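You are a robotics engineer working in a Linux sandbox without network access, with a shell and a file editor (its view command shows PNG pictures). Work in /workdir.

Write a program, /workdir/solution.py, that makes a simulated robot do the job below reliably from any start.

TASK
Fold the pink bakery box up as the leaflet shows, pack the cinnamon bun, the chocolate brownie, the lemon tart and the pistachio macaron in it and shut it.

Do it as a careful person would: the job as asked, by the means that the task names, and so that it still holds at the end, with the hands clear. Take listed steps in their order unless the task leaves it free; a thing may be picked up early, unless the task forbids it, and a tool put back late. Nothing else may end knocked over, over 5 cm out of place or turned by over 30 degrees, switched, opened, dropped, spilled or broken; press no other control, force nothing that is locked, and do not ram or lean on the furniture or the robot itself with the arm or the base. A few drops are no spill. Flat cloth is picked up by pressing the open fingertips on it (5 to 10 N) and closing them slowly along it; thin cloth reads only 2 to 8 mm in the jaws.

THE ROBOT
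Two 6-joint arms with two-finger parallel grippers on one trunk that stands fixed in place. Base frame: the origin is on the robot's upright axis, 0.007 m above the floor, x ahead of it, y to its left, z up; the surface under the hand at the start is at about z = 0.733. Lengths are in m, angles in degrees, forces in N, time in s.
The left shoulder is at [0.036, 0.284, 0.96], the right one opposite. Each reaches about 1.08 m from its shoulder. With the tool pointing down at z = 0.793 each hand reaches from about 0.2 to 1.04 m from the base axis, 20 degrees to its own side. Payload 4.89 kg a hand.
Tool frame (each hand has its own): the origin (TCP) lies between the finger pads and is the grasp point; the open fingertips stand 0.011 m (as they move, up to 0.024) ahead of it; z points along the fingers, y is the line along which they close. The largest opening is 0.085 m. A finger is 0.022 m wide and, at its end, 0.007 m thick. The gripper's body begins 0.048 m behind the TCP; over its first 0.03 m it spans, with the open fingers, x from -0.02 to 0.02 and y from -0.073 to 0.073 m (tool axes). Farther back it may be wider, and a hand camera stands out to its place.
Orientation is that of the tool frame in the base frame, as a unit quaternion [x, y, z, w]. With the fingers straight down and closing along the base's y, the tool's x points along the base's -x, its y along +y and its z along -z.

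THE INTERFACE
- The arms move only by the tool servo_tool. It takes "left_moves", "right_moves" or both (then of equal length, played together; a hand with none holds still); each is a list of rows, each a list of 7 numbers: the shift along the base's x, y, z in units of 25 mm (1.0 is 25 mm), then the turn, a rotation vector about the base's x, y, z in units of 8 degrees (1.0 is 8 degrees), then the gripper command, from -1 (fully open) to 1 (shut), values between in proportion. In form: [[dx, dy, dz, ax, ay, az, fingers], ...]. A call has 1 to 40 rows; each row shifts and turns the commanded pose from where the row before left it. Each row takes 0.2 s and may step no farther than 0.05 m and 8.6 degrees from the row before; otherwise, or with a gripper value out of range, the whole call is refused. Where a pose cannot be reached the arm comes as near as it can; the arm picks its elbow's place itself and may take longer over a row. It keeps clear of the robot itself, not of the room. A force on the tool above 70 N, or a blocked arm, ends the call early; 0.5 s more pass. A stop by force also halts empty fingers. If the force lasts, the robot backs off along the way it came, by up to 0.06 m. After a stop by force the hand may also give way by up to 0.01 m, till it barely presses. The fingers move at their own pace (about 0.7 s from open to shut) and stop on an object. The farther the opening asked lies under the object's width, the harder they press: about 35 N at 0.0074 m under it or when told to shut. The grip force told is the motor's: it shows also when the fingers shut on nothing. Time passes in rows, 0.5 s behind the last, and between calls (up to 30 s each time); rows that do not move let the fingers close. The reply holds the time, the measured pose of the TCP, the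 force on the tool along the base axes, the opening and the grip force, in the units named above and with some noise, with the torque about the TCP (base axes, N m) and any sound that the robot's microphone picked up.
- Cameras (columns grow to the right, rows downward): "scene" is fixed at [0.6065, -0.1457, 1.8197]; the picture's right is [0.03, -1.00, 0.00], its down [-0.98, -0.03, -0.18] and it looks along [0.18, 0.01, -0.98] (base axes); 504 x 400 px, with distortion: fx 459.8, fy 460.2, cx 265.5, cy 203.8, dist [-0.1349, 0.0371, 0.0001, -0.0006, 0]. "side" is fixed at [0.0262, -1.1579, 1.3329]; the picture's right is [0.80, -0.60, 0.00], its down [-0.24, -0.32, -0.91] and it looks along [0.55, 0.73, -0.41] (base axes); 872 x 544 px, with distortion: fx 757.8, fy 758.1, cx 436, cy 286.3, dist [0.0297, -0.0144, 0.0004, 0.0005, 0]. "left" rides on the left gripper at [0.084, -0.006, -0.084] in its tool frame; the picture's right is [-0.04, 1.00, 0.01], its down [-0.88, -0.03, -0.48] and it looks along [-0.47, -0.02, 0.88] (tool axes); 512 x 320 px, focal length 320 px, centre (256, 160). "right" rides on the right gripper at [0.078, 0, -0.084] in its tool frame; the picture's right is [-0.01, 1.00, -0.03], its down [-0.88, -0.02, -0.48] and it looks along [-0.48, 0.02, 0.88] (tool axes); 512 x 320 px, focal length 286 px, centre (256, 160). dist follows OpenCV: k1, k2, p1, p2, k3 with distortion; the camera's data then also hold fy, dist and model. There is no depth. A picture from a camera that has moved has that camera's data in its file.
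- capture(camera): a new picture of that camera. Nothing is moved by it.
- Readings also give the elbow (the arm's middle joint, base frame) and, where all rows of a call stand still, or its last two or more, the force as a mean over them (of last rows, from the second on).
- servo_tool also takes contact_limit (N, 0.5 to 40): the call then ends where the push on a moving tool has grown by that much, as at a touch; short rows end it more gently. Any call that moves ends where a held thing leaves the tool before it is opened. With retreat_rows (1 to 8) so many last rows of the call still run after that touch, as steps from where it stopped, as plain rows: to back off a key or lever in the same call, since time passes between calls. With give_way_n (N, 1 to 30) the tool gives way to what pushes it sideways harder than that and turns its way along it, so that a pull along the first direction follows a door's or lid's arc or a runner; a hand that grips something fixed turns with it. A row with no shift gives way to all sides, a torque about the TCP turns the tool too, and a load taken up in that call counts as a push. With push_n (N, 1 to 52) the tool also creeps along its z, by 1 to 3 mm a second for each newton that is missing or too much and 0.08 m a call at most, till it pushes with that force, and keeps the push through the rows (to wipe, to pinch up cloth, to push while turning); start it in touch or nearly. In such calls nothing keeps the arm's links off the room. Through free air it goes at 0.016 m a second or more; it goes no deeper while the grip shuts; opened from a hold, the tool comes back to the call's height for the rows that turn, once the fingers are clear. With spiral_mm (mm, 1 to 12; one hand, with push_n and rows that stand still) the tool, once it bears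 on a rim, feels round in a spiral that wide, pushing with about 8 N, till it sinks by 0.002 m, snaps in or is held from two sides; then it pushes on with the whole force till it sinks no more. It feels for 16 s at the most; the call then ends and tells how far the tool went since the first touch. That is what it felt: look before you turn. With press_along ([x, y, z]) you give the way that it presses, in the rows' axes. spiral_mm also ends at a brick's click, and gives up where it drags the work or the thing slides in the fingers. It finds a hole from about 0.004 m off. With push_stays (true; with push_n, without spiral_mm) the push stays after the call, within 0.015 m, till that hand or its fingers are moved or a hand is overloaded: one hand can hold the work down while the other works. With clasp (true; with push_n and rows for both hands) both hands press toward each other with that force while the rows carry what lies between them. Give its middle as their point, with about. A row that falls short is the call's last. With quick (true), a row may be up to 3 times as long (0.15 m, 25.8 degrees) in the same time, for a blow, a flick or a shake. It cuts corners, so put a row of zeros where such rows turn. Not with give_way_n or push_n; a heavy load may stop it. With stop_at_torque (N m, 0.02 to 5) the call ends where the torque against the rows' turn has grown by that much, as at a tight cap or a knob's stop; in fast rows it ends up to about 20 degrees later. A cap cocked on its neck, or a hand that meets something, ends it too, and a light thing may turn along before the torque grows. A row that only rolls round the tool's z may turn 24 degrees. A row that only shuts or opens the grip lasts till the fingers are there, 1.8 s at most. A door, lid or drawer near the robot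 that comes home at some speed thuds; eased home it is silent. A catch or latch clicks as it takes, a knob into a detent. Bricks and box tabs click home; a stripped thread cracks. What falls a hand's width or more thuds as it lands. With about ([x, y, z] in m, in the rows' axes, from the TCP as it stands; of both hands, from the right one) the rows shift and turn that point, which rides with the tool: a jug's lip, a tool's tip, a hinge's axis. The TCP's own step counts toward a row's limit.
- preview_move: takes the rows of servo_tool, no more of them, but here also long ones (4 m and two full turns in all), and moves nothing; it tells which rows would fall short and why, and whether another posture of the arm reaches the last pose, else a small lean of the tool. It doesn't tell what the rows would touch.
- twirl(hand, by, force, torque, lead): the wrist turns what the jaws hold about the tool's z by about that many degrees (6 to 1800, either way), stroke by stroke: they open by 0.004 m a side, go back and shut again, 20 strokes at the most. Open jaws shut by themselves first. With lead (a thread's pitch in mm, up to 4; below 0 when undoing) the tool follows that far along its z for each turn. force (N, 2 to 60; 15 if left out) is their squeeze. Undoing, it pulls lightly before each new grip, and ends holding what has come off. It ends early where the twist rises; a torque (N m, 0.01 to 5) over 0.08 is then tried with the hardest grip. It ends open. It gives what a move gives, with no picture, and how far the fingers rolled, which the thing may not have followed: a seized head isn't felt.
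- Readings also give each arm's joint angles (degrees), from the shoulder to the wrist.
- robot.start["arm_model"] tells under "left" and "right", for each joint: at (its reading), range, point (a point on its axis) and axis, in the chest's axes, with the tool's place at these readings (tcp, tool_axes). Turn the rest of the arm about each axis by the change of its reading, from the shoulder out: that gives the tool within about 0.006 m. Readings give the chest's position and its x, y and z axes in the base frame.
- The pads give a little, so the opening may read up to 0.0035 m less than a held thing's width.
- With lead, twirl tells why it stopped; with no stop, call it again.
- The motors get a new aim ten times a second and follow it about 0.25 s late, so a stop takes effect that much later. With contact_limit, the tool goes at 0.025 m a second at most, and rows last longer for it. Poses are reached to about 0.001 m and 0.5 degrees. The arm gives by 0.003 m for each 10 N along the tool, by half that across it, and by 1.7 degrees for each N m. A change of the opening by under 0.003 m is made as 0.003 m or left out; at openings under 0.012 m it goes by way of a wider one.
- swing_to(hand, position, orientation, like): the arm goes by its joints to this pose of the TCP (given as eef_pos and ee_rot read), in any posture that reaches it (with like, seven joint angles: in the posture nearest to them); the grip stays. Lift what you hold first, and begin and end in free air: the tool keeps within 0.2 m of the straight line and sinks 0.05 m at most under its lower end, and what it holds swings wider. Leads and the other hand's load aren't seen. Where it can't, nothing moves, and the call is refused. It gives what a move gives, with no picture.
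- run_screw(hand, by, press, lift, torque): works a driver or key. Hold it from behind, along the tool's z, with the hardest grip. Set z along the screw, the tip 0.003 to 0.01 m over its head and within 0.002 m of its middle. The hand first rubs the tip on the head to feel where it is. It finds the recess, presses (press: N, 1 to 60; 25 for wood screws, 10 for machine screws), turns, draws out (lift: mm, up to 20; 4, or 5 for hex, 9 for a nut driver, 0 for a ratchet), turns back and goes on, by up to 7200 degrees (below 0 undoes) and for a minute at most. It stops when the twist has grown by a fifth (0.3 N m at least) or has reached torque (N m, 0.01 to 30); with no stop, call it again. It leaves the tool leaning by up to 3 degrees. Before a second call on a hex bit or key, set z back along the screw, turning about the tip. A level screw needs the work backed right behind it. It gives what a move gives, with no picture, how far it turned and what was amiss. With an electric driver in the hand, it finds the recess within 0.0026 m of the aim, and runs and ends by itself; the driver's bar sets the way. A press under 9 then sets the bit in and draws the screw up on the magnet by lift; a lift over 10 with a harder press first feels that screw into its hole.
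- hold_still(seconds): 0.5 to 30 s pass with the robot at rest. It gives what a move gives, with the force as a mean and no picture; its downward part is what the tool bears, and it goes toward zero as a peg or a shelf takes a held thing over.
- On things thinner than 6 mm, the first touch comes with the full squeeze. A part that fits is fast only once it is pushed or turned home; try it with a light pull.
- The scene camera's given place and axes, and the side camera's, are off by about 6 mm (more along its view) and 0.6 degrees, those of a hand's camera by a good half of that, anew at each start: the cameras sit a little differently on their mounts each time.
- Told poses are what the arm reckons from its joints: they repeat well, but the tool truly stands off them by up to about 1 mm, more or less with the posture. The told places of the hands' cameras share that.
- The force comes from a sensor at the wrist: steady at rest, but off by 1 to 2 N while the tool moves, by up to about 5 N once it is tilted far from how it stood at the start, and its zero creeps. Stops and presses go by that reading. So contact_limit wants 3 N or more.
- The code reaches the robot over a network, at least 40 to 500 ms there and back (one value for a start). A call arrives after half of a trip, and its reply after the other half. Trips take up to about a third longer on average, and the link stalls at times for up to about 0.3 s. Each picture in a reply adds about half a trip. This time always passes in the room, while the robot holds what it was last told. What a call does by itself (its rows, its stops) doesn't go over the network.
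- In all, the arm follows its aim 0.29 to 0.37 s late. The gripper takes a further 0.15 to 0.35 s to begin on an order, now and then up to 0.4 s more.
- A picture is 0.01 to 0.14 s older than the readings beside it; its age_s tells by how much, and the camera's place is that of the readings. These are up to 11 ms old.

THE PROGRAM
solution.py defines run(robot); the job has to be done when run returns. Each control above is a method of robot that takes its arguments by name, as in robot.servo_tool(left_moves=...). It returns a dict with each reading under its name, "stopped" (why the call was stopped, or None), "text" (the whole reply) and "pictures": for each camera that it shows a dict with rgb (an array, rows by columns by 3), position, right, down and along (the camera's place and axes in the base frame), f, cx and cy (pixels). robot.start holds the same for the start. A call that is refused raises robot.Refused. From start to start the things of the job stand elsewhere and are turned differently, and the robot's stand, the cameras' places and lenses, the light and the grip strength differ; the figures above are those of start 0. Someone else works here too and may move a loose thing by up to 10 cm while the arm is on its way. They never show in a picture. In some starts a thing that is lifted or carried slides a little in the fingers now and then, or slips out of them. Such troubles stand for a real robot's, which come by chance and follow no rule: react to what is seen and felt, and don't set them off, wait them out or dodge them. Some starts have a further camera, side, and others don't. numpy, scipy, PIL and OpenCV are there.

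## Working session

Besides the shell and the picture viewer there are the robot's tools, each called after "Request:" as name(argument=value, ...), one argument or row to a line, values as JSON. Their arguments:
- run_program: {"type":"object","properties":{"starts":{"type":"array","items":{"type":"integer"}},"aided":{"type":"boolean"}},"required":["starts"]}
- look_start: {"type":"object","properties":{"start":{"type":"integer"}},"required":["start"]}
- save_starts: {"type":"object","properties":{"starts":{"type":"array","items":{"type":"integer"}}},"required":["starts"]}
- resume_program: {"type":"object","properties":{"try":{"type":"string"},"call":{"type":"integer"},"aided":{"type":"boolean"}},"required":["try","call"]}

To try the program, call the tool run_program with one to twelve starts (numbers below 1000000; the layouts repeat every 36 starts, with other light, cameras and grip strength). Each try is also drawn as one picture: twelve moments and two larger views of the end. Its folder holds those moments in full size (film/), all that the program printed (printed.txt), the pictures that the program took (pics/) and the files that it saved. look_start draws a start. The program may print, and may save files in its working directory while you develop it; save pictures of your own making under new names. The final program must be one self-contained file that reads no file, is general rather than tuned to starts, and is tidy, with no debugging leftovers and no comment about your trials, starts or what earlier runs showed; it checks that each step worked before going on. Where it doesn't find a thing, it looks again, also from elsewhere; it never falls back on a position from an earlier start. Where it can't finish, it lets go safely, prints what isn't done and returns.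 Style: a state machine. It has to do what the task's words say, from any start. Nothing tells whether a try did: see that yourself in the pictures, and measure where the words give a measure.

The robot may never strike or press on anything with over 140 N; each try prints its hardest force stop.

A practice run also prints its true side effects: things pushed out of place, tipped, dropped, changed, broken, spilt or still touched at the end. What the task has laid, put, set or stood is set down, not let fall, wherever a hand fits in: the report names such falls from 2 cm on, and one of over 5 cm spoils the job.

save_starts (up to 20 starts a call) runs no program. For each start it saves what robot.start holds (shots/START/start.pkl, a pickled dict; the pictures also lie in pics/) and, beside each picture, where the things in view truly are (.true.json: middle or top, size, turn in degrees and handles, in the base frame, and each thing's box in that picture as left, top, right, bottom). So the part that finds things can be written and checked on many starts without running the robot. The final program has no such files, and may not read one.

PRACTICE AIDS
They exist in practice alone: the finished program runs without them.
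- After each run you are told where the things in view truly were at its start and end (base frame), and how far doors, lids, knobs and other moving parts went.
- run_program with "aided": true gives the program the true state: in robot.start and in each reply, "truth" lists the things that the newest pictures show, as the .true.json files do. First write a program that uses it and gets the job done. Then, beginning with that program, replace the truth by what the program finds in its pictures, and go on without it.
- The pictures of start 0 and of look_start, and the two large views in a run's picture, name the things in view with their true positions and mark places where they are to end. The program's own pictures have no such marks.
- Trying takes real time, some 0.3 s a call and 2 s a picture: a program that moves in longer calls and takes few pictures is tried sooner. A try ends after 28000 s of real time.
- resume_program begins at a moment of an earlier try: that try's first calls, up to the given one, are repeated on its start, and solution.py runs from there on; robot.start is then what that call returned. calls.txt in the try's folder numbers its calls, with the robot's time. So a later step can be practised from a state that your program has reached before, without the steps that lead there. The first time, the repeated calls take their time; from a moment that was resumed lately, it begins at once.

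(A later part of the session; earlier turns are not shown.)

```bash
cd /workdir && cat src/b_see.py
```

```text
# ------------------------------------------------------------------ seeing

PINK, DARK = np.float32([1, -2, 1]), np.float32([0, -0.2, -0.2])
BOARD = np.array([295.0, 111.0, 12.0])


class View:
    """A picture and the place of its camera, put right by the error of the camera's mount."""

    def __init__(self, camera, picture, mounts):
        self.camera, self.picture, self.mounts = camera, picture, mounts
        self.position = 1000 * np.array(picture['position'])
        self.axes = np.array([picture[name] for name in ('right', 'down', 'along')])
        self.colour = np.log(cv2.GaussianBlur(np.float32(picture['rgb']), (0, 0), 0.7) + 12)
        self.pink = self.colour @ PINK

    def project(self, points):
        """Pixel places of points of the base frame."""
        mount, lens = self.mounts[self.camera], self.picture
        seen = turn(mount[3:], 1).apply((points - self.position) @ self.axes.T + mount[:3])
        x, y = np.clip(seen[:, :2] / np.maximum(seen[:, 2:], 1), -5, 5).T
        k1, k2, p1, p2, k3 = lens.get('dist', np.zeros(5))
        r = x * x + y * y
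        gain = 1 + r * (k1 + r * (k2 + r * k3))
        x, y = (x * gain + 2 * p1 * x * y + p2 * (r + 2 * x * x),
                y * gain + 2 * p2 * x * y + p1 * (r + 2 * y * y))
        return np.c_[lens['f'] * x + lens['cx'], lens.get('fy', lens['f']) * y + lens['cy']]

    def plan(self, frame, us, vs, w=0.0):
        """The colours of a level plane, by u and v; zero where the picture ends."""
        grid = np.stack(np.meshgrid(us, vs, [w], indexing='ij'), -1).reshape(-1, 3)
        pixels = np.float32(self.project(frame.to_base(grid))).reshape(len(us), len(vs), 2)
        return cv2.remap(self.colour, pixels, None, cv2.INTER_LINEAR)

    def outline(self, frame, angles):
        """The rims at which the pink should end in this view: the box's silhouette and the cuts that show."""
        eye, shape = frame.from_base(self.position), folded(angles)
        placed = shape[RIMS.panel]
        facing = np.sign(transform(np.linalg.inv(shape), eye)[RIMS.panel, 2:] - CARD / 2)
        flat = RIMS.point + CARD / 2 * facing * W
        points = transform(placed, flat)
        outward, through = (transform(placed, flat + step) - points for step in (RIMS.outward, -facing * W))
        aside = np.cross(np.cross(outward, through), points - eye)
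        aside *= (np.sign(np.sum(aside * outward, axis=1)) / np.linalg.norm(aside, axis=1))[:, None]
        pixels = self.project(frame.to_base(points))
        normals = self.project(frame.to_base(points + aside)) - pixels
        scale = np.linalg.norm(normals, axis=1, keepdims=True) + 1e-6
        keep = RIMS.cut & (CARD * np.sum(scale * aside * through, axis=1) > 2.5) & (first_hit(shape, eye, points) > 0.97)
        keep &= first_hit(shape, eye, points + 5 * outward) > 1.03
        keep |= np.all([np.isinf(first_hit(shape, eye, points + aside * step / scale)) for step in (2, 5, 8)], axis=0)
        keep &= np.all((pixels > 6) & (pixels < np.flip(self.pink.shape) - 7), axis=1)
        keep &= np.arange(len(keep)) % np.ceil(1 / scale[:, 0]) == 0
        return RIMS.panel[keep], flat[keep], pixels[keep], (normals / scale)[keep]

    def edges(self, frame, angles, search):
        """The outline, moved to where the pink ends within so many mm; without a normal where it doesn't."""
        panels, flat, pixels, normals = self.outline(frame, angles)
        reach = 1.5 + search * self.picture['f'] / max(np.linalg.norm(self.position - frame.origin), 200)
        offsets = np.arange(-reach, reach, 0.25)
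        steps = sum(sign * along(self.pink, pixels, normals, offsets - sign * d)
                    for sign in (1, -1) for d in (0.75, 1.75)) / 2
        best = (steps * (1 - 0.4 * abs(offsets) / reach)).argmax(axis=1)
        found = (steps.max(axis=1) > 0.07) & (best > 0) & (best < len(offsets) - 1)
        return panels, flat, pixels + offsets[best, None] * normals, normals * found[:, None]


def along(image, pixels, normals, offsets):
    """An image's values at these offsets along each pixel's normal."""
    places = pixels[:, None] + normals[:, None] * np.reshape(offsets, (1, -1, 1))
    return map_coordinates(image, [places[..., 1], places[..., 0]], order=1, mode='nearest')


Fit = namedtuple('Fit', 'frame angles share rims')


def fit_box(views, frame, angles, searches=(10, 5, 2, 1), height=0.01, calibrate=False):
    """Lays the box's outline on the pictures by its place and the angles of its bent hinges.

    Also tells the share of the outline that matches, and at how many points each panel does.
    height is the doubt about the table's height. With calibrate, the blank also serves as
    a target from which the errors of the cameras' mounts are found.
    """
    mounts, expected = views[0].mounts, np.array(list(angles.values()), float)
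    cameras = sorted({view.camera for view in views}) if calibrate else []
    doubts = np.concatenate([(100, 100, height, 30), np.full(len(angles), 2)] + [
        np.array([3, 3, 6, 0.35, 0.35, 0.35]) * (1 if camera in HANDS else 2) for camera in cameras])

    def unpack(x):
        place, bends, errors = np.split(x, (4, 4 + len(angles)))
        mounts.update(zip(cameras, errors.reshape(-1, 6).copy()))
        return frame.moved(*place), dict(zip(angles, expected + bends))

    def misses(x, matches):
        place, bends = unpack(x)
        shape = folded(bends)
        return np.concatenate([
            np.sum((view.project(place.to_base(transform(shape[panels], flat))) - pixels) * normals, axis=1)
            for view, (panels, flat, pixels, normals) in zip(views, matches)])

    def costs(x, matches, scale):
        miss = misses(x, matches)
        return np.r_[miss / np.hypot(1, miss / scale), x / doubts]

    x = np.concatenate([np.zeros(4 + len(angles))] + [mounts[camera] for camera in cameras])
    for search in searches:
        matches = [view.edges(*unpack(x), search) for view in views]
        x = least_squares(costs, x + 1e-3, args=(matches, 0.5 + search / 2), method='lm', max_nfev=20 * len(x)).x
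    panels, _, _, normals = map(np.concatenate, zip(*matches))
    close = (abs(misses(x, matches)) < 1.5) & normals.any(axis=1)
    return Fit(*unpack(x), close.sum() / max(len(close), 50),
               {name: close[panels == index] for index, name in enumerate(PANELS)})


def search_shape(view, frame, us, vs, tint, polygons, yaws):
    """The frame in which flat polygons best cover a patch that has more of a tint than its ground."""
    cell = us[1] - us[0]
    slope = np.dstack(np.gradient(cv2.GaussianBlur(view.plan(frame, us, vs) @ tint, (0, 0), 1.2)))
    slope /= np.linalg.norm(slope, axis=2, keepdims=True) + 0.03
    half, found = int(np.linalg.norm(np.vstack(polygons), axis=1).max() / cell) + 4, []
    for yaw in yaws:
        shape = np.zeros((2 * half + 1, 2 * half + 1), np.float32)
        for corners in polygons:
            drawn = turn(W, yaw).apply(corners)[:, 1::-1] / cell + half
            cv2.fillPoly(shape, [np.int32(np.round(drawn))], 1)
        pattern = np.dstack(np.gradient(cv2.GaussianBlur(shape, (0, 0), 0.8)))
        _, score, _, (j, i) = cv2.minMaxLoc(cv2.matchTemplate(slope, pattern, cv2.TM_CCORR))
        found.append((score, us[i + half], vs[j + half], yaw))
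    _, u, v, yaw = max(found)
    return frame.moved(u, v, 0, yaw)


def search_blank(view, table):
    return search_shape(view, Frame(table * W), np.arange(100, 1500, 5.0), np.arange(-1100, 1100, 5.0),
                        PINK, [panel.corners for panel in PANELS.values()], range(-60, 61, 3))


def search_board(view, edge):
    """The frame of the dark serving board, which lies to the left of the box."""
    corners = BOARD * [(1, 1, 0), (1, -1, 0), (-1, -1, 0), (-1, 1, 0)] / 2
    return search_shape(view, edge.moved(w=BOARD[2]), np.arange(-70, 550, 3.0), np.arange(20, 700, 3.0),
                        DARK, [corners], range(-90, 90, 2))


def search_table_edge(view, box):
    """A frame on the table's near edge, with u pointing over the table: where its colour first breaks off."""
    cell = 2.0
    us, vs = np.arange(0, -400, -cell), np.arange(-520, 400, cell)
    blank = np.zeros((len(us), len(vs)), np.uint8)
    for panel in PANELS.values():
        cv2.fillPoly(blank, [np.int32((panel.corners[:, 1::-1] - (vs[0], 0)) / (cell, -cell))], 1)
    colour = view.plan(box, us, vs)
    steps = np.linalg.norm(colour[4:] - colour[:-4], axis=2) * (1 - cv2.dilate(blank, np.ones((13, 13)))[2:-2])
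    breaks = (steps[:-1] > 0.25) & (steps[:-1] >= steps[1:])
    points = np.c_[us[breaks.argmax(axis=0) + 2], vs][breaks.any(axis=0)]
    lines = []
    for yaw in np.arange(-45, 45, 0.5):
        support = np.exp(-((points @ (cos(yaw), sin(yaw)) - us[:, None]) / 3) ** 2).sum(axis=1)
        lines.append((support.max(), us[support.argmax()], yaw))
    _, u, yaw = max(lines)
    return box.moved(yaw=yaw).moved(u)
```

```bash
cd /workdir && cat src/c_arms.py
```

```text
# ------------------------------------------------------------------ moving

OPEN = 85.0
HALF_FINGER = 11.0
DOWN = Rotation.from_quat([0, 1, 0, 0])
Pose = namedtuple('Pose', 'position rotation gap rows', defaults=(None, None, None, 1))


def finger_length(gap):
    """How far the fingertips stand ahead of the grasp point at this opening."""
    return np.sqrt(57.15 ** 2 - (gap / 2 - 5.3) ** 2) - 32.8


def leaning(toward, angle):
    return turn(arc(V, -U, toward), angle)


def stance(roll=0, toward=0, lean=0):
    """Fingers down, rolled (0: closing along v, camera on the near side), wrist leaning to a bearing."""
    return leaning(toward, lean) * turn(W, roll) * DOWN


def at(point, rotation, gap=0.0, rows=1, x=0.0, y=0.0):
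    """The pose that brings the fingertips' end, at x and y of the tool, to a point."""
    return Pose(np.subtract(point, rotation.apply([x, y, finger_length(gap)])), rotation, gap, rows)


def shifted(pose, by, rows=1):
    return pose._replace(position=pose.position + by, rows=rows)


def posture(hand, position, axes):
    """The reach that an arm has to spare with the tool there (base frame), and its wrist's roll."""
    side = 1 if hand == 'right' else -1
    wrist = position - 242 * axes[..., 2] - (60, -420 * side, 960)
    swing = np.arctan2(wrist[..., 1], wrist[..., 0]) - side * np.arcsin(
        np.minimum(134 / np.hypot(wrist[..., 0], wrist[..., 1]), 1))
    link = np.cross(axes[..., 2], np.stack([-np.sin(swing), np.cos(swing), 0 * swing], -1))
    link /= np.linalg.norm(link, axis=-1, keepdims=True)
    roll = bearing(-np.sum(link * axes[..., 0], -1), np.sum(link * axes[..., 1], -1))
    return 817 - np.sqrt(np.sum((wrist - 100 * link) ** 2, -1) - 134 ** 2), roll


def posture_in(frame, hand, pose):
    return posture(hand, frame.to_base(pose.position), (frame.rotation * pose.rotation).as_matrix())


def between(start, end, share):
    swing = (end.rotation * start.rotation.inv()).as_rotvec(degrees=True)
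    return Pose(start.position + share * (end.position - start.position), turn(swing, share) * start.rotation,
                start.gap + share * (end.gap - start.gap))


class Arms:
    """Leads the hands through poses that are given in the frame of the work."""

    def __init__(self, robot):
        self.robot, self.reading, self.frame = robot, robot.start, Frame()
        self.aims = {hand: Pose(gap=self.gap(hand)) for hand in HANDS}
        self.pressing = dict.fromkeys(HANDS)
        self.take_aims(*HANDS)

    def take_aims(self, *hands):
        """Takes the measured poses for the commanded ones, as the robot does after a stop."""
        for hand in hands:
            self.aims[hand] = Pose(1000 * np.array(self.reading[hand + '_eef_pos']),
                                   Rotation.from_quat(self.reading[hand + '_ee_rot']), self.aims[hand].gap)

    def aim(self, hand):
        position, rotation, gap, _ = self.aims[hand]
        return Pose(self.frame.from_base(position), self.frame.rotation.inv() * rotation, gap)

    def gap(self, hand):
        return float(np.clip(1000 * self.reading[hand + '_finger_gap'], 0, OPEN))

    def squeeze(self, hand):
        return self.reading[hand + '_finger_force']

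    def force(self, hand):
        return self.frame.rotation.apply(np.array(self.reading[hand + '_wrist_force']), inverse=True)

    def tip(self, hand, x=0.0, y=0.0):
        """Where the fingertips' end is measured to be."""
        offset = Rotation.from_quat(self.reading[hand + '_ee_rot']).apply([x, y, finger_length(self.gap(hand))])
        return self.frame.from_base(1000 * np.array(self.reading[hand + '_eef_pos']) + offset)

    def track(self, hand, poses, step):
        """The commanded poses, row by row in the base frame, that lead through these poses."""
        track = [self.aims[hand]]
        for position, rotation, gap, rows in poses:
            start = track[-1]
            end = Pose(start.position if position is None else self.frame.to_base(position),
                       start.rotation if rotation is None else self.frame.rotation * rotation,
                       start.gap if gap is None else gap)
            rows = int(np.ceil(max(rows, np.linalg.norm(end.position - start.position) / step,
                                   np.degrees((end.rotation * start.rotation.inv()).magnitude()) / 8)))
            track += [between(start, end, (i + 1) / rows) for i in range(rows)]
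        return track

    def move(self, hand, *poses, step=40.0, carrying=False, **options):
        """Moves a hand through poses; tells whether a touch, or the loss of its load, ended the move."""
        track = self.track(hand, poses, step)
        while len(track) > 1:
            part = track[:41]
            rows = [[*(b.position - a.position) / 25, *(b.rotation * a.rotation.inv()).as_rotvec(degrees=True) / 8,
                     np.clip(1 - 2 * b.gap / OPEN, -1, 1)] for a, b in zip(part, part[1:])]
            self.reading = self.robot.servo_tool(**{hand + '_moves': np.array(rows).tolist()}, **options)
            self.aims[hand], track = part[-1], track[40:]
            reason = self.reading['stopped']
            if reason:
                self.take_aims(*HANDS)
                if carrying or 'contact_limit' in options:
                    return True
                if 'force' in reason or 'block' in reason:
                    raise Failed(f'the {hand} arm was stopped: {reason}')
                track = self.rejoin(hand, part[1:], track[1:], step)
        return False

    def rejoin(self, hand, begun, rest, step):
        """What is left of a track after card that the jaws had squeezed has slid out of them."""
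        here = self.aims[hand]
        passed = np.argmin([np.linalg.norm(pose.position - here.position) for pose in begun])
        self.aims[hand] = here._replace(gap=begun[passed].gap)
        return self.track(hand, [Pose(self.frame.from_base(pose.position), self.frame.rotation.inv() * pose.rotation,
                                      pose.gap) for pose in begun[passed:] + rest], step)

    def travel(self, hand, pose, *further):
        """Moves through free air, rolling the way round that the wrist allows, and checks the arrival."""
        start = self.aim(hand)
        pose = pose._replace(gap=start.gap if pose.gap is None else pose.gap)
        rolls = [posture_in(self.frame, hand, end)[1] for end in (start, pose)]
        unrolled = [end._replace(rotation=end.rotation * turn(W, -roll)) for end, roll in zip((start, pose), rolls)]
        midway = between(*unrolled, 0.5)
        self.move(hand, midway._replace(rotation=midway.rotation * turn(W, np.mean(rolls))), pose, Pose())
        if np.linalg.norm(1000 * np.array(self.reading[hand + '_eef_pos']) - self.aims[hand].position) > 12:
            self.take_aims(hand)
            raise Failed(f'the {hand} hand fell short of its place')
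        if further:
            self.move(hand, *further)

    def rise(self, hand, by):
        self.move(hand, shifted(self.aim(hand), by * W, 3))

    def wait(self, seconds):
        self.reading = self.robot.hold_still(seconds=seconds)

    def hold_down(self, hand, point, rotation, force):
        """Sets the shut fingers on the card and leaves them pressing there."""
        if self.pressing[hand] == point:
            return
        self.let_up(hand)
        spot = at(point, rotation)
        self.travel(hand, shifted(spot, 95 * W), shifted(spot, 30 * W), shifted(spot, 8 * W, 2))
        self.pressing[hand] = point
        self.move(hand, shifted(spot, -2 * W, 3), Pose(rows=3), shifted(spot, -2 * W - force / 20 * U, 2),
                  push_n=force, push_stays=True, press_along=[0, 0, -1])
        if self.force(hand)[2] < force / 2:
            raise Failed(f'the {hand} hand found nothing to hold down')

    def let_up(self, hand, by=(0, 0, 110)):
        if self.pressing[hand]:
            self.pressing[hand] = None
            self.move(hand, shifted(self.aim(hand), by, 4), Pose(rows=2))
            self.take_aims(hand)
```

```bash
cd /workdir && cat src/d_plan.py src/e_pastry.py
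```

```text
# ------------------------------------------------------- poses at the box

BACK_HINGE = np.array([0, -91.5, CARD / 2])
LID_HINGE = BACK_HINGE + 53.1 * W
FRONT_FOOT = 93.0 * V
HOLDING = stance(-90, 120, 25)
BESIDE = stance(0, 135, 20)
PRYING = stance(90, -90, 24)
PINCHING = stance(0, 180, 26)
ROLLING = leaning(90, 8) * stance(0, 180, 28)
PINCH = at((0, 88, 16), PINCHING, 5, 3)


def lid_axes(angle):
    """The directions along the lid and out of its inner face when it is raised by this angle."""
    return arc(-V, W, angle), arc(W, V, angle)


def behind_lid(angle, radius, rows=1):
    """The shut fingers against the outside of the raised lid."""
    lean = np.interp(angle, (50, 90), (50, 28))
    return at(BACK_HINGE + radius * lid_axes(angle)[0] - CARD / 2 * lid_axes(angle)[1],
              stance(90, -90, lean), rows=rows, x=-HALF_FINGER)


def on_lid(angle, radius, rows=2):
    """The shut fingers on the lid when it is bent by this angle over the upright back wall."""
    out, inward = lid_axes(90 + angle)
    return at(LID_HINGE + radius * out - CARD / 2 * inward + 2 * W, stance(90, -90, 30), rows=rows,
              x=np.interp(angle, (50, 70), (-HALF_FINGER, HALF_FINGER)))


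def on_flap(slope, bend, rows=2, off=0.0):
    """The shut fingers on the flap, with the lid at this slope and the flap bent by this angle."""
    point = (LID_HINGE + 173.4 * arc(V, W, slope) + 27 * arc(V, W, slope - bend)
             + (CARD / 2 + off) * arc(V, W, slope - bend + 90))
    return at(point, stance(-90, 110, 30), rows=rows, x=-HALF_FINGER)


def astride_rim(side, raised, bend, twist, gap, rows=1, off=0.0):
    """The jaws round the rim of a wing (side 0: the flap) that is bent by one angle, turned by another."""
    up, inward = lid_axes(raised)
    if side:
        hinge, out, end, width, slant = BACK_HINGE + 184 * up + 82 * side * U, side * U, up, 46, 15
    else:
        hinge, out, end, width, slant = BACK_HINGE + 226.5 * up, up, -U, 47, 85
    flat, across = arc(out, inward, twist), arc(out, inward, twist + 90)
    z, x = -arc(end, flat, slant), arc(flat, -end, slant)
    rim = hinge + width * arc(out, inward, bend) + CARD / 2 * arc(out, inward, bend - 90)
    point = rim - 15 * flat + HALF_FINGER * x + (gap / 2 - off) * across
    x = x if side else -x
    return at(point, Rotation.from_matrix(np.c_[x, np.cross(z, x), z]), gap, rows)


def on_wing(side, bend, rows=1):
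    """The shut fingers against a wing of the lid, which lies flat."""
    out = side * U
    rim = 82 * out - 235 * V + CARD / 2 * W + 46 * arc(out, W, bend) + CARD / 2 * arc(out, W, bend - 90)
    point = (rim - np.interp(bend, (60, 110), (13, 9)) * arc(out, W, max(bend, 90))
             + np.interp(bend, (25, 35, 90, 135), (22, 13, 13, 7)) * out)
    return at(point, stance(90, -90, 15), rows=rows, x=HALF_FINGER)


def tipped(angle):
    """The pinch on the front wall when the tray is tipped onto its front edge."""
    rotation = turn(U, -angle)
    return Pose(FRONT_FOOT + rotation.apply(PINCH.position - FRONT_FOOT), rotation * PINCH.rotation)


def board_gap(board, place, front):
    """How far the box's front, at this distance from its middle, keeps from the board."""
    rim = np.linspace((-95, front, 0), (95, front, 0), 12)
    outside = abs(board.from_base(place.to_base(rim))[:, :2]) - BOARD[:2] / 2
    return np.linalg.norm(np.maximum(outside, 0), axis=1).min()


def spare_reach(place, poses):
    return min(posture_in(place, hand, pose)[0] for hand, pose in poses)


def place_for_blank(edge, board, box):
    """Where both arms reach the flat blank best; its near side lies well on or well over the table's edge."""
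    farthest = [('left', at((0, 47, 58), ROLLING)), ('left', at((3, 78, 100), HOLDING)),
                ('right', at((128, 120, 90), stance(90, 180, 10))),
                ('right', at((115, 45, 90), leaning(0, 3.5) * PRYING, OPEN))]
    (inset, here, _), options = edge.from_base(box.origin), []
    for closer in range(-60, 200, 5):
        for shift in range(-200, 101, 10):
            place = edge.moved(inset - closer, here + shift, 0, box.yaw - edge.yaw)
            pried, *corners = edge.from_base(place.to_base([(-140, 45, 0), (-88, -92, 0), (-88, 92, 0)]))[:, 0]
            gap = board_gap(board, place, 204)
            if gap > 30 and abs(pried) > 20 and min(corners) > 10:
                merit = (min(spare_reach(place, farthest), 25) + min(gap, 55) / 10
                         - abs(closer) / 8 - abs(shift) / 40)
                options.append((merit, place))
    return max(options, key=lambda option: option[0])[1]


def place_for_tray(edge, board, box):
    """Where the lid's wings are in the right arm's reach and the tray is handy for packing."""
    farthest = [('left', PINCH), ('right', astride_rim(FAR, 32, 0, 45, 60, off=40)),
                ('right', astride_rim(FAR, 68, 0, 45, 60, off=40)), ('right', shifted(on_wing(FAR, 25), 90 * W))]
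    packing = [(hand, at((0, 0, 60), stance())) for hand in HANDS]
    here, options = edge.from_base(box.origin)[1], []
    for inset in range(120, 201, 20):
        for shift in range(-40, 121, 20):
            for yaw in range(0, -26, -5):
                place = edge.moved(inset, here + shift, 0, yaw)
                wing = edge.from_base(place.to_base([-82, -235, 0]))[0]
                if board_gap(board, place, 95) > 80:
                    merit = (min(spare_reach(place, farthest), 25) + min(spare_reach(place, packing), 10) / 10
                             + min(wing, 20) / 5 + inset / 40 + yaw / 10 - abs(shift) / 100)
                    options.append((merit, place))
    return max(options, key=lambda option: option[0])[1]


# ---------------------------------------------------------------- pastries

Pastry = namedtuple('Pastry', 'width height square hue tint strokes stroke_width radius level')
ICING = [[(-18.5, 12), (-12, -11), (-6, 13), (0, -13), (6, 13), (12.5, -11), (18.5, 12)]]
ALMONDS = [[(-11.5, -10), (-10, -10)], [(-2, 10), (-2, 11.5)], [(9.5, -4), (10.5, -3)]]
SPOT = [[(0, 0), (0, 0)]]
PASTRIES = {
    'cinnamon bun': Pastry(52, 28, False, (0.3, 0.3), (0, 0, 1), ICING, 3, 21, 26),
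    'chocolate brownie': Pastry(46.5, 24, True, (0.4, 0.3), (0.5, 0.5, 0), ALMONDS, 8, 20, 24),
    'lemon tart': Pastry(53, 21, False, (0.2, 1.0), (0, -0.5, 1), SPOT, 12, 20, 20),
    'pistachio macaron': Pastry(46.5, 26, False, (-0.2, 0.6), (-2, 2.4, -0.4), SPOT, 47, 31, 12),
}


def mark_pattern(pastry, yaw):
    """The pattern, one mm to a pixel, by which a pastry is known from above."""
    size = 2 * pastry.radius + 1
    fine = np.zeros((5 * size, 5 * size), np.float32)
    for stroke in pastry.strokes:
        points = np.array(stroke) @ [[sin(yaw), cos(yaw)], [cos(yaw), -sin(yaw)]] + pastry.radius
        cv2.polylines(fine, [np.int32(np.round(5 * points + 2))], False, 1, 5 * pastry.stroke_width)
    return cv2.GaussianBlur(cv2.resize(fine, (size, size), interpolation=cv2.INTER_AREA), (0, 0), 1.3)


def search_pastry(view, pastry, around, reach):
    """How like the pastry the best match near a place is, and the frame of that match's underside."""
    steps = np.arange(-reach - pastry.radius, reach + pastry.radius + 1.0)
    colour = view.plan(around, steps, steps, pastry.level)
    span = np.arange(-pastry.radius, pastry.radius + 1)
    disc = np.float32(np.hypot(span, span[:, None]) <= pastry.radius)
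    disc /= disc.sum()

    def mean(image, weights=1):
        return cv2.matchTemplate(np.float32(image), np.float32(disc * weights), cv2.TM_CCORR)

    def likeness(yaw):
        pattern = mark_pattern(pastry, yaw)
        pattern -= np.sum(disc * pattern)
        _, score, _, (j, i) = cv2.minMaxLoc(gain * mean(tinted, pattern / np.sqrt(np.sum(disc * pattern ** 2))))
        return score, i - reach, j - reach, yaw

    tinted = np.maximum(colour @ pastry.tint, 0)
    red, yellow = (mean(colour[..., i] - colour[..., i + 1]) - hue for i, hue in enumerate(pastry.hue))
    gain = np.exp(-(red / 0.4) ** 2 - (yellow / 0.8) ** 2) / np.sqrt(mean(tinted ** 2) - mean(tinted) ** 2 + 0.004)
    best = max(map(likeness, range(0, 360, 360 if pastry.strokes is SPOT else 8)))
    score, u, v, yaw = max(likeness(best[3] + more) for more in range(-4, 5, 2))
    return score, around.moved(u, v, 0, yaw)


def pastry_points(pastry, place, box):
    """Points on a pastry's skin, in the box's frame."""
    ring = np.array([arc(U, V, angle) for angle in range(0, 360, 15)])
    if pastry.square:
        ring /= abs(ring).max(axis=1, keepdims=True)
    skin = [ring * pastry.width / 2 * out + pastry.height * up * W for out, up in ((1, 0.4), (1, 1), (0.4, 1))]
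    return box.from_base(place.to_base(np.vstack(skin)))


def clearance(points, positions, axes, gap):
    """How far the gripper, in each of several poses, keeps from the nearest of these points."""
    tip, half = finger_length(gap), gap / 2
    parts = [((-11, half, tip - 42), (11, half + 13, tip)), ((-19, 0, -50), (19, half + 28, tip - 42)),
             ((-22, 0, -80), (22, 73, -48)), ((-57, 0, -260), (45, 45, -78)), ((45, 0, -125), (106, 24, -78))]
    local = (points - positions[:, None]) @ axes
    local[..., 1] = abs(local[..., 1])
    return np.min([np.maximum(low - local, local - high).max(axis=2).min(axis=1) for low, high in parts], axis=0)


def grasp(pastry, foot, heading, lean):
    """The jaws round a pastry that stands at foot; a positive lean raises the camera."""
    rotation = stance(heading, heading, lean)
    z, tip = rotation.apply(W), 5.5 + 8 * sin(abs(lean))
    return at(foot + pastry.height / 2 * W + z * (tip - pastry.height / 2) / z[2], rotation, pastry.width - 4)


SLOTS = [np.array([u, v, CARD]) for u in (33, -33) for v in (-36, 35)]
HEADINGS, LEANS = np.arange(0, 360, 15), (0, 12, -12, 22, 30, 38)
CARRY = 70.0
Transfer = namedtuple('Transfer', 'merit name hand lean take slot put')


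def rate_grasps(box, hand, pastry, foot, headings, lean, gap, obstacles):
    """The margin, in reach, in roll or in room, that each heading of a grasp leaves, and the wrist's rolls."""
    poses = [grasp(pastry, foot, heading, lean) for heading in headings]
    positions = np.array([pose.position for pose in poses])
    axes = np.array([pose.rotation.as_matrix() for pose in poses])
    reach, roll = posture(hand, box.to_base(positions + CARRY * W), box.rotation.as_matrix() @ axes)
    near = obstacles[np.linalg.norm(obstacles - foot, axis=1).argsort()[:400]]
    return np.min([reach - 3, (170 - abs(roll)) / 2, clearance(near, positions, axes, gap)], axis=0), roll


def plan_transfer(box, angles, places, name):
    """The hand, the grasp and the slot with which a pastry gets into the tray most safely."""
    pastry, foot = PASTRIES[name], box.from_base(places[name].origin)
    others = np.vstack([pastry_points(PASTRIES[other], places[other], box) for other in places if other != name])
    walls = transform(folded(angles)[RIMS.panel], RIMS.point)[::2]
    obstacles = np.vstack([others, walls[walls[:, 2] > 15]])
    takes = places[name].yaw - box.yaw + np.arange(0, 360, 90) if pastry.square else HEADINGS
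    swing = abs((HEADINGS - takes[:, None] + 180) % 360 - 180)
    options = []
    for hand, lean in product(HANDS, LEANS):
        taking, first_roll = rate_grasps(box, hand, pastry, foot, takes, lean, pastry.width + 20, obstacles)
        for slot in SLOTS:
            putting, last_roll = rate_grasps(box, hand, pastry, slot, HEADINGS, lean, pastry.width + 10, obstacles)
            room = np.linalg.norm((others - slot)[:, :2], axis=1).min() - pastry.width / 2
            merits = (np.minimum(taking[:, None], 8) + np.minimum(putting, 8) + 3 * min(room - 4, 0)
                      - abs(lean) / 12 - swing / 90 - 99 * (abs(last_roll - first_roll[:, None]) + swing > 240))
            i, j = np.unravel_index(merits.argmax(), merits.shape)
            options.append(Transfer(merits[i, j], name, hand, lean, takes[i], slot, HEADINGS[j]))
    return max(options, key=lambda option: option.merit)
```

```bash
cd /workdir && cat src/f_job.py
```

```text
# ----------------------------------------------------------------- the job

class Job:
    """The states of the job. Each does one step, checks it and raises Failed if it has not worked."""

    def __init__(self, robot):
        self.robot, self.arms = robot, Arms(robot)
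        self.mounts = {camera: np.zeros(6) for camera in ('scene', 'side') + HANDS}
        self.angles, self.pinching = {}, False
        self.edge = self.board = None

    @property
    def box(self):
        return self.arms.frame

    # ---- looking

    def look(self, camera):
        return View(camera, self.robot.capture(camera=camera)['pictures'][camera], self.mounts)

    def look_from(self, hand, point, rotation, gap=OPEN):
        self.arms.travel(hand, at(point, rotation, gap))
        return self.look(hand)

    def locate(self, views, **options):
        """Takes the box's place from these pictures; tells how far it was from the expected one."""
        frame, share = fit_box(views, self.box, self.angles, **options)
        if share < 0.35:
            raise Failed('the box is not seen as expected')
        moved, self.arms.frame = self.box.distance(frame), frame
        return moved

    def expect(self, hand, folds):
        self.angles.update(folds)
        self.look(hand), self.look('scene')

    def park(self, *hands):
        """Takes hands up and back, out of the scene camera's way."""
        for hand in hands:
            self.arms.rise(hand, max(170 - self.arms.aim(hand).position[2], 0))
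            place = self.box.from_base(np.array([400, 330 if hand == 'left' else -520, 1020]))
            self.arms.travel(hand, Pose(place, stance(-self.box.yaw), OPEN))

    # ---- the flat blank

    def find_blank(self):
        self.park(*HANDS)
        view = self.look('scene')
        self.arms.frame = search_blank(view, 738.0)
        self.locate([view], height=5)
        self.edge = search_table_edge(view, self.box)
        self.board = search_board(view, self.edge)
        self.overview = view

    def place_blank(self):
        """Feels the table's height and slides the blank to where both arms can work on it."""
        arms, rotation = self.arms, stance(0, 180, 6)
        views = [self.overview, self.look_from('right', (-60, -90, 210), stance(70, 200, 10)),
                 self.look_from('right', (-20, -70, 150), rotation)]
        self.locate(views, searches=(24, 10, 4, 2), height=15, calibrate=True)
        arms.move('right', at((-20, -70, 20), rotation, 0, 5))
        if not arms.move('right', at((-20, -70, -15), rotation), step=2, contact_limit=3):
            raise Failed('the hand did not meet the blank')
        arms.frame = self.box.moved(w=arms.tip('right', x=HALF_FINGER)[2] - CARD)
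        self.locate(views, searches=(4, 2), height=1, calibrate=True)
        self.edge = search_table_edge(self.overview, self.box)
        self.board = search_board(self.overview, self.edge)
        place, press = place_for_blank(self.edge, self.board, self.box), at((-20, -70, -5), rotation, rows=4)
        for _ in range(5):
            way = self.box.from_base(place.origin) * (1, 1, 0)
            if np.linalg.norm(way) < 7:
                break
            arms.move('right', shifted(press, 20 * W, 2), press)
            arms.move('right', shifted(press, way * (0.3, 0.6, 0)), shifted(press, 1.2 * way), step=3)
            arms.rise('right', 25)
            arms.frame = self.box.moved(*0.85 * way)
            self.locate([self.look('scene')], searches=(20, 10, 4, 2))
        arms.rise('right', 80)
        views = [self.look_from('right', (-40, -75, 170), rotation), self.look_from('right', (-40, -160, 170), PRYING),
                 self.look_from('left', (-70, 130, 170), PINCHING), self.look_from('left', (-20, 110, 170), HOLDING),
                 self.look('scene')]
        self.locate(views, searches=(14, 8, 4, 2), height=0.5, calibrate=True)
        if np.linalg.norm(self.box.origin - place.origin) > 14:
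            raise Failed('the blank has not come to its place')

    def carried(self, pose, place):
        """Where a hand that holds the box stands once the box is at another place."""
        return Pose(self.box.from_base(place.to_base(pose.position)), turn(W, place.yaw - self.box.yaw) * pose.rotation,
                    pose.gap)

    # ---- sides and ears

    def pry(self, hand, pad, width, lifts, push):
        """Works a flat panel's edge up by the friction of one pad; returns the table's height as felt."""
        arms = self.arms

        def felt():
            offset = arms.aim(hand).position - pad(0, 0).position
            return offset @ (pad(1, 0).position - pad(0, 0).position), offset[2]

        outward = pad(1, 0).position - pad(0, 0).position
        arms.move(hand, pad(width - 15, 14, 4))
        if not arms.move(hand, pad(width - 15, -6), step=1.5, contact_limit=3):
            raise Failed('the finger did not meet the card')
        table = felt()[1] - CARD
        arms.move(hand, pad(width - 15, table + 8), pad(width + 8, table + 8, 2))
        for lift in lifts:
            arms.move(hand, pad(width + 8, table + 3, 2), pad(width + 6, table - 0.5, 2),
                      pad(width + 3, table - 0.5, 2))
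            unloaded = arms.force(hand)
            if not arms.move(hand, pad(width - 9, table - 0.5), step=1.5, contact_limit=5):
                raise Failed("the finger did not meet the card's edge")
            depth, more = felt()[0], 3.0
            for _ in range(5):
                depth -= more
                arms.move(hand, pad(depth, table - 0.5, 2))
                more = min(2.5, 0.28 * (push - (arms.force(hand) - unloaded) @ outward))
                if more < 0.4:
                    break
            arms.move(hand, *[pad(depth + width * (cos(a) - 1), table + width * sin(a))
                              for a in np.linspace(3, lift, lift // 5 + 1)], Pose(rows=4))
            arms.move(hand, pad(width + 8, table + 0.88 * width * sin(lift), 3))
        return table

    def raise_side(self, side):
        """Pries a side up and holds it far over, so that it stays nearly upright when it springs back."""
        arms, width, rotation = self.arms, 53.5, leaning(90 - 90 * side, 3.5) * PRYING

        def pad(out, w, rows=1, v=45):
            return at((side * (86.5 + out), v, w), rotation, OPEN, rows, y=-side * OPEN / 2)

        def over(angle):
            return pad(41.5 * cos(angle) + 1.5 * sin(angle), table + 1.5 + 41.5 * sin(angle) - 1.5 * cos(angle), v=-5)

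        arms.hold_down('left', (3, 78, 6), HOLDING, 40)
        arms.travel('right', pad(width - 15, 90, v=-30))
        table = self.pry('right', pad, width, (20, 40), 14)
        arms.move('right', pad(width + 6, table + 2, 3, -5), Pose(),
                  *[pad(width * cos(a) - 1, table + width * sin(a) - 12, v=-5) for a in np.linspace(16, 90, 13)])
        arms.move('right', *[over(a) for a in (100, 110, 120, 130, 139)])
        arms.wait(30)
        arms.move('right', *[over(a) for a in (115, 90, 60)], pad(25, 90, 2, -5))
        self.expect('right', {('side', side): 80})

    def turn_ear(self, side, end):
        """Sweeps an ear round until it nearly lies on its side wall; it springs back to a right angle."""
        arms = self.arms
        if end == BACK:
            hand, rotation = 'right', stance(90)
            arms.hold_down('left', (3, 78, 6), HOLDING, 40)
        elif side == FAR:
            hand, rotation = 'right', stance(90, 180, 10)
            arms.hold_down('left', (-60, 185, 5), BESIDE, 30)
        else:
            hand, rotation = 'left', BESIDE
            arms.hold_down('right', (0, -48, 5), stance(90, -90, 18), 35)
            arms.let_up('left')

        def behind(angle, w=19):
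            tip = np.interp(angle, (20, 110), (46, 40)) * arc(V, -U, angle) + 14 * arc(U, V, angle) + (91, 88, w)
            return at(tip * (side, end, 1), rotation)

        arms.travel(hand, behind(-32, 90))
        arms.move(hand, behind(-32), step=30)
        arms.move(hand, *[behind(a) for a in np.linspace(-15, 158, 13)], Pose(rows=8))
        arms.move(hand, *[behind(a) for a in (130, 105, 80, 65)], behind(65, 90))
        self.expect(hand, {('ear', side, end): 85})
        if end == FRONT:
            self.square_side(hand, side, 0 if side == FAR else 70, rotation)

    def square_side(self, hand, side, v, rotation):
        """Pushes a side upright until its ears stand on the base."""
        self.arms.move(hand, at((125 * side, v, 90), rotation), at((125 * side, v, 42), rotation, rows=3))
        met = self.arms.move(hand, at((88 * side, v, 42), rotation), step=3, contact_limit=5)
        self.arms.move(hand, at((122 * side, v, 42), rotation, rows=6), at((122 * side, v, 95), rotation, rows=2))
        if not met:
            raise Failed('a side is not standing')

    # ---- the front wall

    def raise_front(self):
        """Pries the front wall's long strip up so far that a finger gets under it."""
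        arms = self.arms

        def pad(out, w, rows=1, lean=20):
            return at((0, 148.5 + out, w), leaning(90, 3.5) * stance(0, 180, lean), OPEN, rows, y=OPEN / 2)

        arms.hold_down('right', (0, -48, 5), stance(90, -90, 18), 35)
        arms.travel('left', pad(38, 90))
        table = self.pry('left', pad, 53.5, (38, 58), 13)
        arms.move('left', pad(60, table + 2, 3), pad(50, table + 2, 2), *[
            pad(110.5 * cos(a) - 59, table + 110.5 * sin(a) - 17, lean=np.interp(a, (30, 70), (20, 28)))
            for a in np.linspace(12, 80, 13)])
        arms.move('left', at((0, 152, 85), PINCHING, OPEN, 3, y=OPEN / 2), at((0, 204, 60), PINCHING, OPEN, 3, y=OPEN / 2),
                  at((0, 165, 130), ROLLING, OPEN, 3))
        self.expect('left', {'front': 33, 'top': 6})

    def roll_front(self):
        """Rolls the front wall over the ears while the right hand keeps the sides upright by the back ears."""
        arms, astride = self.arms, stance(90, -90, 10)

        def finger(*points):
            return [at((0, v, w), ROLLING) for v, w in points]

        def outer(v, w, gap=OPEN, lean=0.0, rows=1):
            return at((0, v, w), leaning(90, lean) * PINCHING, gap, rows, y=gap / 2)

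        arms.let_up('right')
        arms.travel('right', at((0, -92, 100), astride, 80))
        arms.move('right', *[at((0, -92, w), astride, gap, 4) for w, gap in ((60, 80), (54, 72), (49, 62), (38, 62))])
        arms.move('left', at((0, 222, 130), ROLLING, 0, 4), Pose(rows=3), at((0, 222, 48), ROLLING, 0, 4))
        arms.move('left', *finger((191, 49), (177, 64), (161, 77), (144, 88), (126, 97), (106, 104)))
        arms.move('left', *finger((92, 103), (76, 99), (65, 92), (56, 83), (50, 71), (47, 58), (47, 49), (50, 41),
                                  (54, 35), (59, 30), (62, 28)), step=5)
        arms.wait(8)
        arms.move('left', *finger((50, 41), (48, 58), (60, 85), (90, 125)), step=12)
        arms.move('left', outer(145, 115, rows=4), Pose(rows=2), outer(145, 30, lean=10, rows=4))
        arms.move('left', *[outer(93 + 53 * cos(a), 53 * sin(a) - 10, lean=10 + 0.45 * (a - 45))
                            for a in (45, 55, 65, 75, 85, 90)])
        arms.move('left', outer(93, 43, 53, 30, 5), Pose(rows=2))
        for bend, w in ((90, 40), (105, 34), (120, 28), (135, 23), (150, 19), (165, 17), (180, 16)):
            span = 39 * arc(W, -V, bend) + CARD / 2 * arc(V, W, bend) + (0, -8.5, 54.6 - w)
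            arms.move('left', outer(93, w, np.linalg.norm(span), bearing(-span[1], span[2]) * (bend < 180), 3))
        arms.move('left', PINCH, Pose(rows=3))
        self.pinching = True

    def lock_front(self):
        """Presses the rolled wall down until its tabs click into their slots."""
        arms, rotation = self.arms, stance(90, -90, 35)
        arms.move('right', shifted(arms.aim('right'), 70 * W, 5))
        arms.move('right', at((40, -20, 110), rotation, 0, 5),
                  *[at((64, v, w), rotation, rows=3) for v, w in ((25, 85), (94.5, 85), (94.5, 64))])
        clicked = False
        for _ in range(10):
            arms.move('right', shifted(arms.aim('right'), -3.5 * W, 2))
            clicked = 'click' in arms.reading['text']
            if clicked or arms.force('right')[2] > 52:
                break
        arms.move('right', at((64, 94.5, 85), rotation, rows=3), at((64, 25, 90), rotation, rows=3),
                  at((20, -40, 140), rotation))
        if not clicked:
            raise Failed("the front wall's tabs have not clicked in")
        self.expect('right', {'front': 90, 'top': 81, 'inner': 99, ('side', NEAR): 90, ('side', FAR): 90,
                              ('ear', NEAR, FRONT): 90, ('ear', FAR, FRONT): 90})

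    # ---- back wall and lid

    def place_tray(self):
        arms = self.arms
        arms.travel('right', at((0, -260, 200), stance(90, -90, 20)))
        place = place_for_tray(self.edge, self.board, self.box)
        arms.move('left', Pose(gap=1, rows=3), self.carried(tipped(0), place)._replace(rows=10), step=12)
        arms.frame = place
        self.locate([self.look_from('right', (0, -260, 170), stance(90, -90, 10)), self.look('scene')])

    def raise_back(self, radius):
        """Tips the tray so that a finger gets under the lid, and raises lid and back wall with it."""
        arms, under = self.arms, behind_lid(17, radius + 6, 4)
        arms.travel('right', at((0, -radius - 190, 170), under.rotation))
        arms.move('left', *[tipped(a) for a in np.linspace(0, 26, 9)])
        arms.move('right', shifted(under, -70 * V, 4), under)
        arms.move('left', *[tipped(a) for a in np.linspace(23, 0, 8)])
        arms.move('right', *[behind_lid(a, radius + np.interp(a, (17, 50), (6, 0))) for a in np.linspace(25, 105, 14)])
        arms.wait(8)
        arms.move('right', *[behind_lid(a, radius) for a in range(95, 30, -10)], behind_lid(30, radius + 70),
                  behind_lid(55, 330))
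        self.expect('right', {'back': 35, 'lid': 8})

    def bend_rim(self, side):
        """Twists a wing, or the flap, to a right angle between the jaws; it springs half way back."""
        arms = self.arms
        arms.move('left', shifted(tipped(0), -8 * W, 3))
        arms.travel('right', astride_rim(side, 68, 0, 45, 60, off=40),
                    *[astride_rim(side, a, 0, 45, 60, off=40) for a in np.linspace(62, 32, 7)])
        arms.move('right', astride_rim(side, 32, 0, 45, 20, 5))
        arms.move('right', *[astride_rim(side, 32, *way, 2) for way in ((15, 52, 15), (30, 60, 12), (50, 70, 9), (70, 82, 6))])
        arms.move('right', *[astride_rim(side, 32, a, a + 8, 6) for a in np.linspace(80, 110 if side else 100, 5)])
        arms.move('right', *[astride_rim(side, 32, *way, 2) for way in ((90, 102, 14), (75, 94, 24), (60, 86, 34), (45, 80, 44))])
        arms.move('right', *[astride_rim(side, a, 45, 80, 44) for a in np.linspace(37, 68 if side else 56, 5)])
        self.expect('right', {('wing', side) if side else 'flap': 46})

    def lay_lid_flat(self):
        def on_inside(angle, rows=1):
            up, inward = lid_axes(angle)
            return at(BACK_HINGE + 165 * up + CARD / 2 * inward, leaning(180, 10) * stance(0, 90, min(angle, 15)),
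                      rows=rows, x=HALF_FINGER, y=-7)

        self.arms.rise('right', 30)
        self.arms.travel('right', shifted(on_inside(55), 110 * W), on_inside(55, 4),
                         *[on_inside(a) for a in np.linspace(50, 0, 11)], Pose(rows=10))
        self.arms.rise('right', 90)
        self.expect('right', {'back': 0, 'lid': 3})

    def crease_wing(self, side):
        """Presses a wing down onto the flat lid; it springs back to just past a right angle."""
        arms = self.arms
        arms.move('left', shifted(tipped(0), -8 * W, 3))
        arms.travel('right', shifted(on_wing(side, 25), 90 * W), on_wing(side, 25, 4))
        arms.move('right', *[on_wing(side, a, 3) for a in (35, 50, 65, 80, 95, 110, 125, 140, 152, 162, 171)])
        arms.wait(10)
        arms.move('right', *[on_wing(side, a) for a in range(160, 60, -15)], shifted(on_wing(side, 70), 70 * W, 3))
        self.expect('right', {('wing', side): 97})

    def release_tray(self):
        if self.pinching:
            self.pinching = False
            self.arms.move('left', tipped(0), Pose(gap=30, rows=3), Pose(rows=3), shifted(tipped(0), 90 * W, 4))

    def pack(self):
        self.release_tray()

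    # ---- shutting

    def shut_lid(self):
        """Brings the lid over, tucks its flap in behind the front wall and presses it home."""
        arms, holding = self.arms, stance(-90, 100, 45)

        def backstop(v, w, rows):
            return at((0, v, w), stance(90, -90, 30), rows=rows, x=-HALF_FINGER)

        self.locate([self.look_from('left', (0, 110, 170), holding), self.look('scene')])
        arms.hold_down('left', (0, 81, 65), holding, 12)
        arms.travel('right', behind_lid(55, 330), behind_lid(35, 300), behind_lid(22, 270), behind_lid(22, 203, 3))
        arms.move('right', *[behind_lid(a, 203) for a in np.linspace(29, 90, 9)])
        arms.move('right', *[on_lid(a, np.interp(a, (50, 70), (150, 128))) for a in (10, 20, 30, 40, 50, 58, 64)])
        arms.let_up('left', (0, 12, 16))
        arms.move('left', at((0, 150, 85), holding, rows=3), at((0, 150, 150), on_flap(26, 47).rotation, rows=3),
                  on_flap(26, 47, 3, 25), on_flap(26, 50, 3), on_flap(25, 56))
        arms.move('right', shifted(arms.aim('right'), (0, -15, 25), 2), backstop(-105, 90, 4), backstop(-100, 46, 3),
                  backstop(-94, 46, 2))
        for slope, bend in ((24, 65), (23, 80), (22, 92), (20, 103), (16, 104), (13, 102), (11, 98)):
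            arms.move('left', on_flap(slope, bend))
        arms.move('right', backstop(-102, 46, 2), backstop(-102, 90, 2), on_lid(70, 110, 4), on_lid(78, 110, 3))
        arms.move('left', shifted(arms.aim('left'), (0, 40, 15), 3), shifted(arms.aim('left'), (0, 50, 70), 2))
        for angle in (82, 86, 90, 91.5):
            arms.move('right', on_lid(angle, 110))
            if arms.force('right')[2] > 20:
                break
        arms.wait(10)
        arms.move('right', shifted(on_lid(90, 110), 90 * W, 4))
        self.expect('left', {'back': 88, 'lid': 93, 'flap': 87})
        self.park(*HANDS)
        self.expect('left', {})

    def run(self):
        steps = [(self.find_blank,), (self.place_blank,), (self.raise_side, NEAR), (self.raise_side, FAR),
                 (self.turn_ear, FAR, BACK), (self.turn_ear, NEAR, BACK), (self.turn_ear, FAR, FRONT),
                 (self.turn_ear, NEAR, FRONT), (self.raise_front,), (self.roll_front,), (self.lock_front,), (self.place_tray,),
                 (self.raise_back, 245), (self.bend_rim, NEAR), (self.bend_rim, FAR), (self.bend_rim, 0),
                 (self.lay_lid_flat,), (self.crease_wing, NEAR), (self.crease_wing, FAR), (self.raise_back, 203),
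                 (self.pack,), (self.shut_lid,)]
        for step, *arguments in steps:
            self.enter(step, *arguments)

    def enter(self, step, *arguments):
        step(*arguments)


def run(robot):
    Job(robot).run()
```

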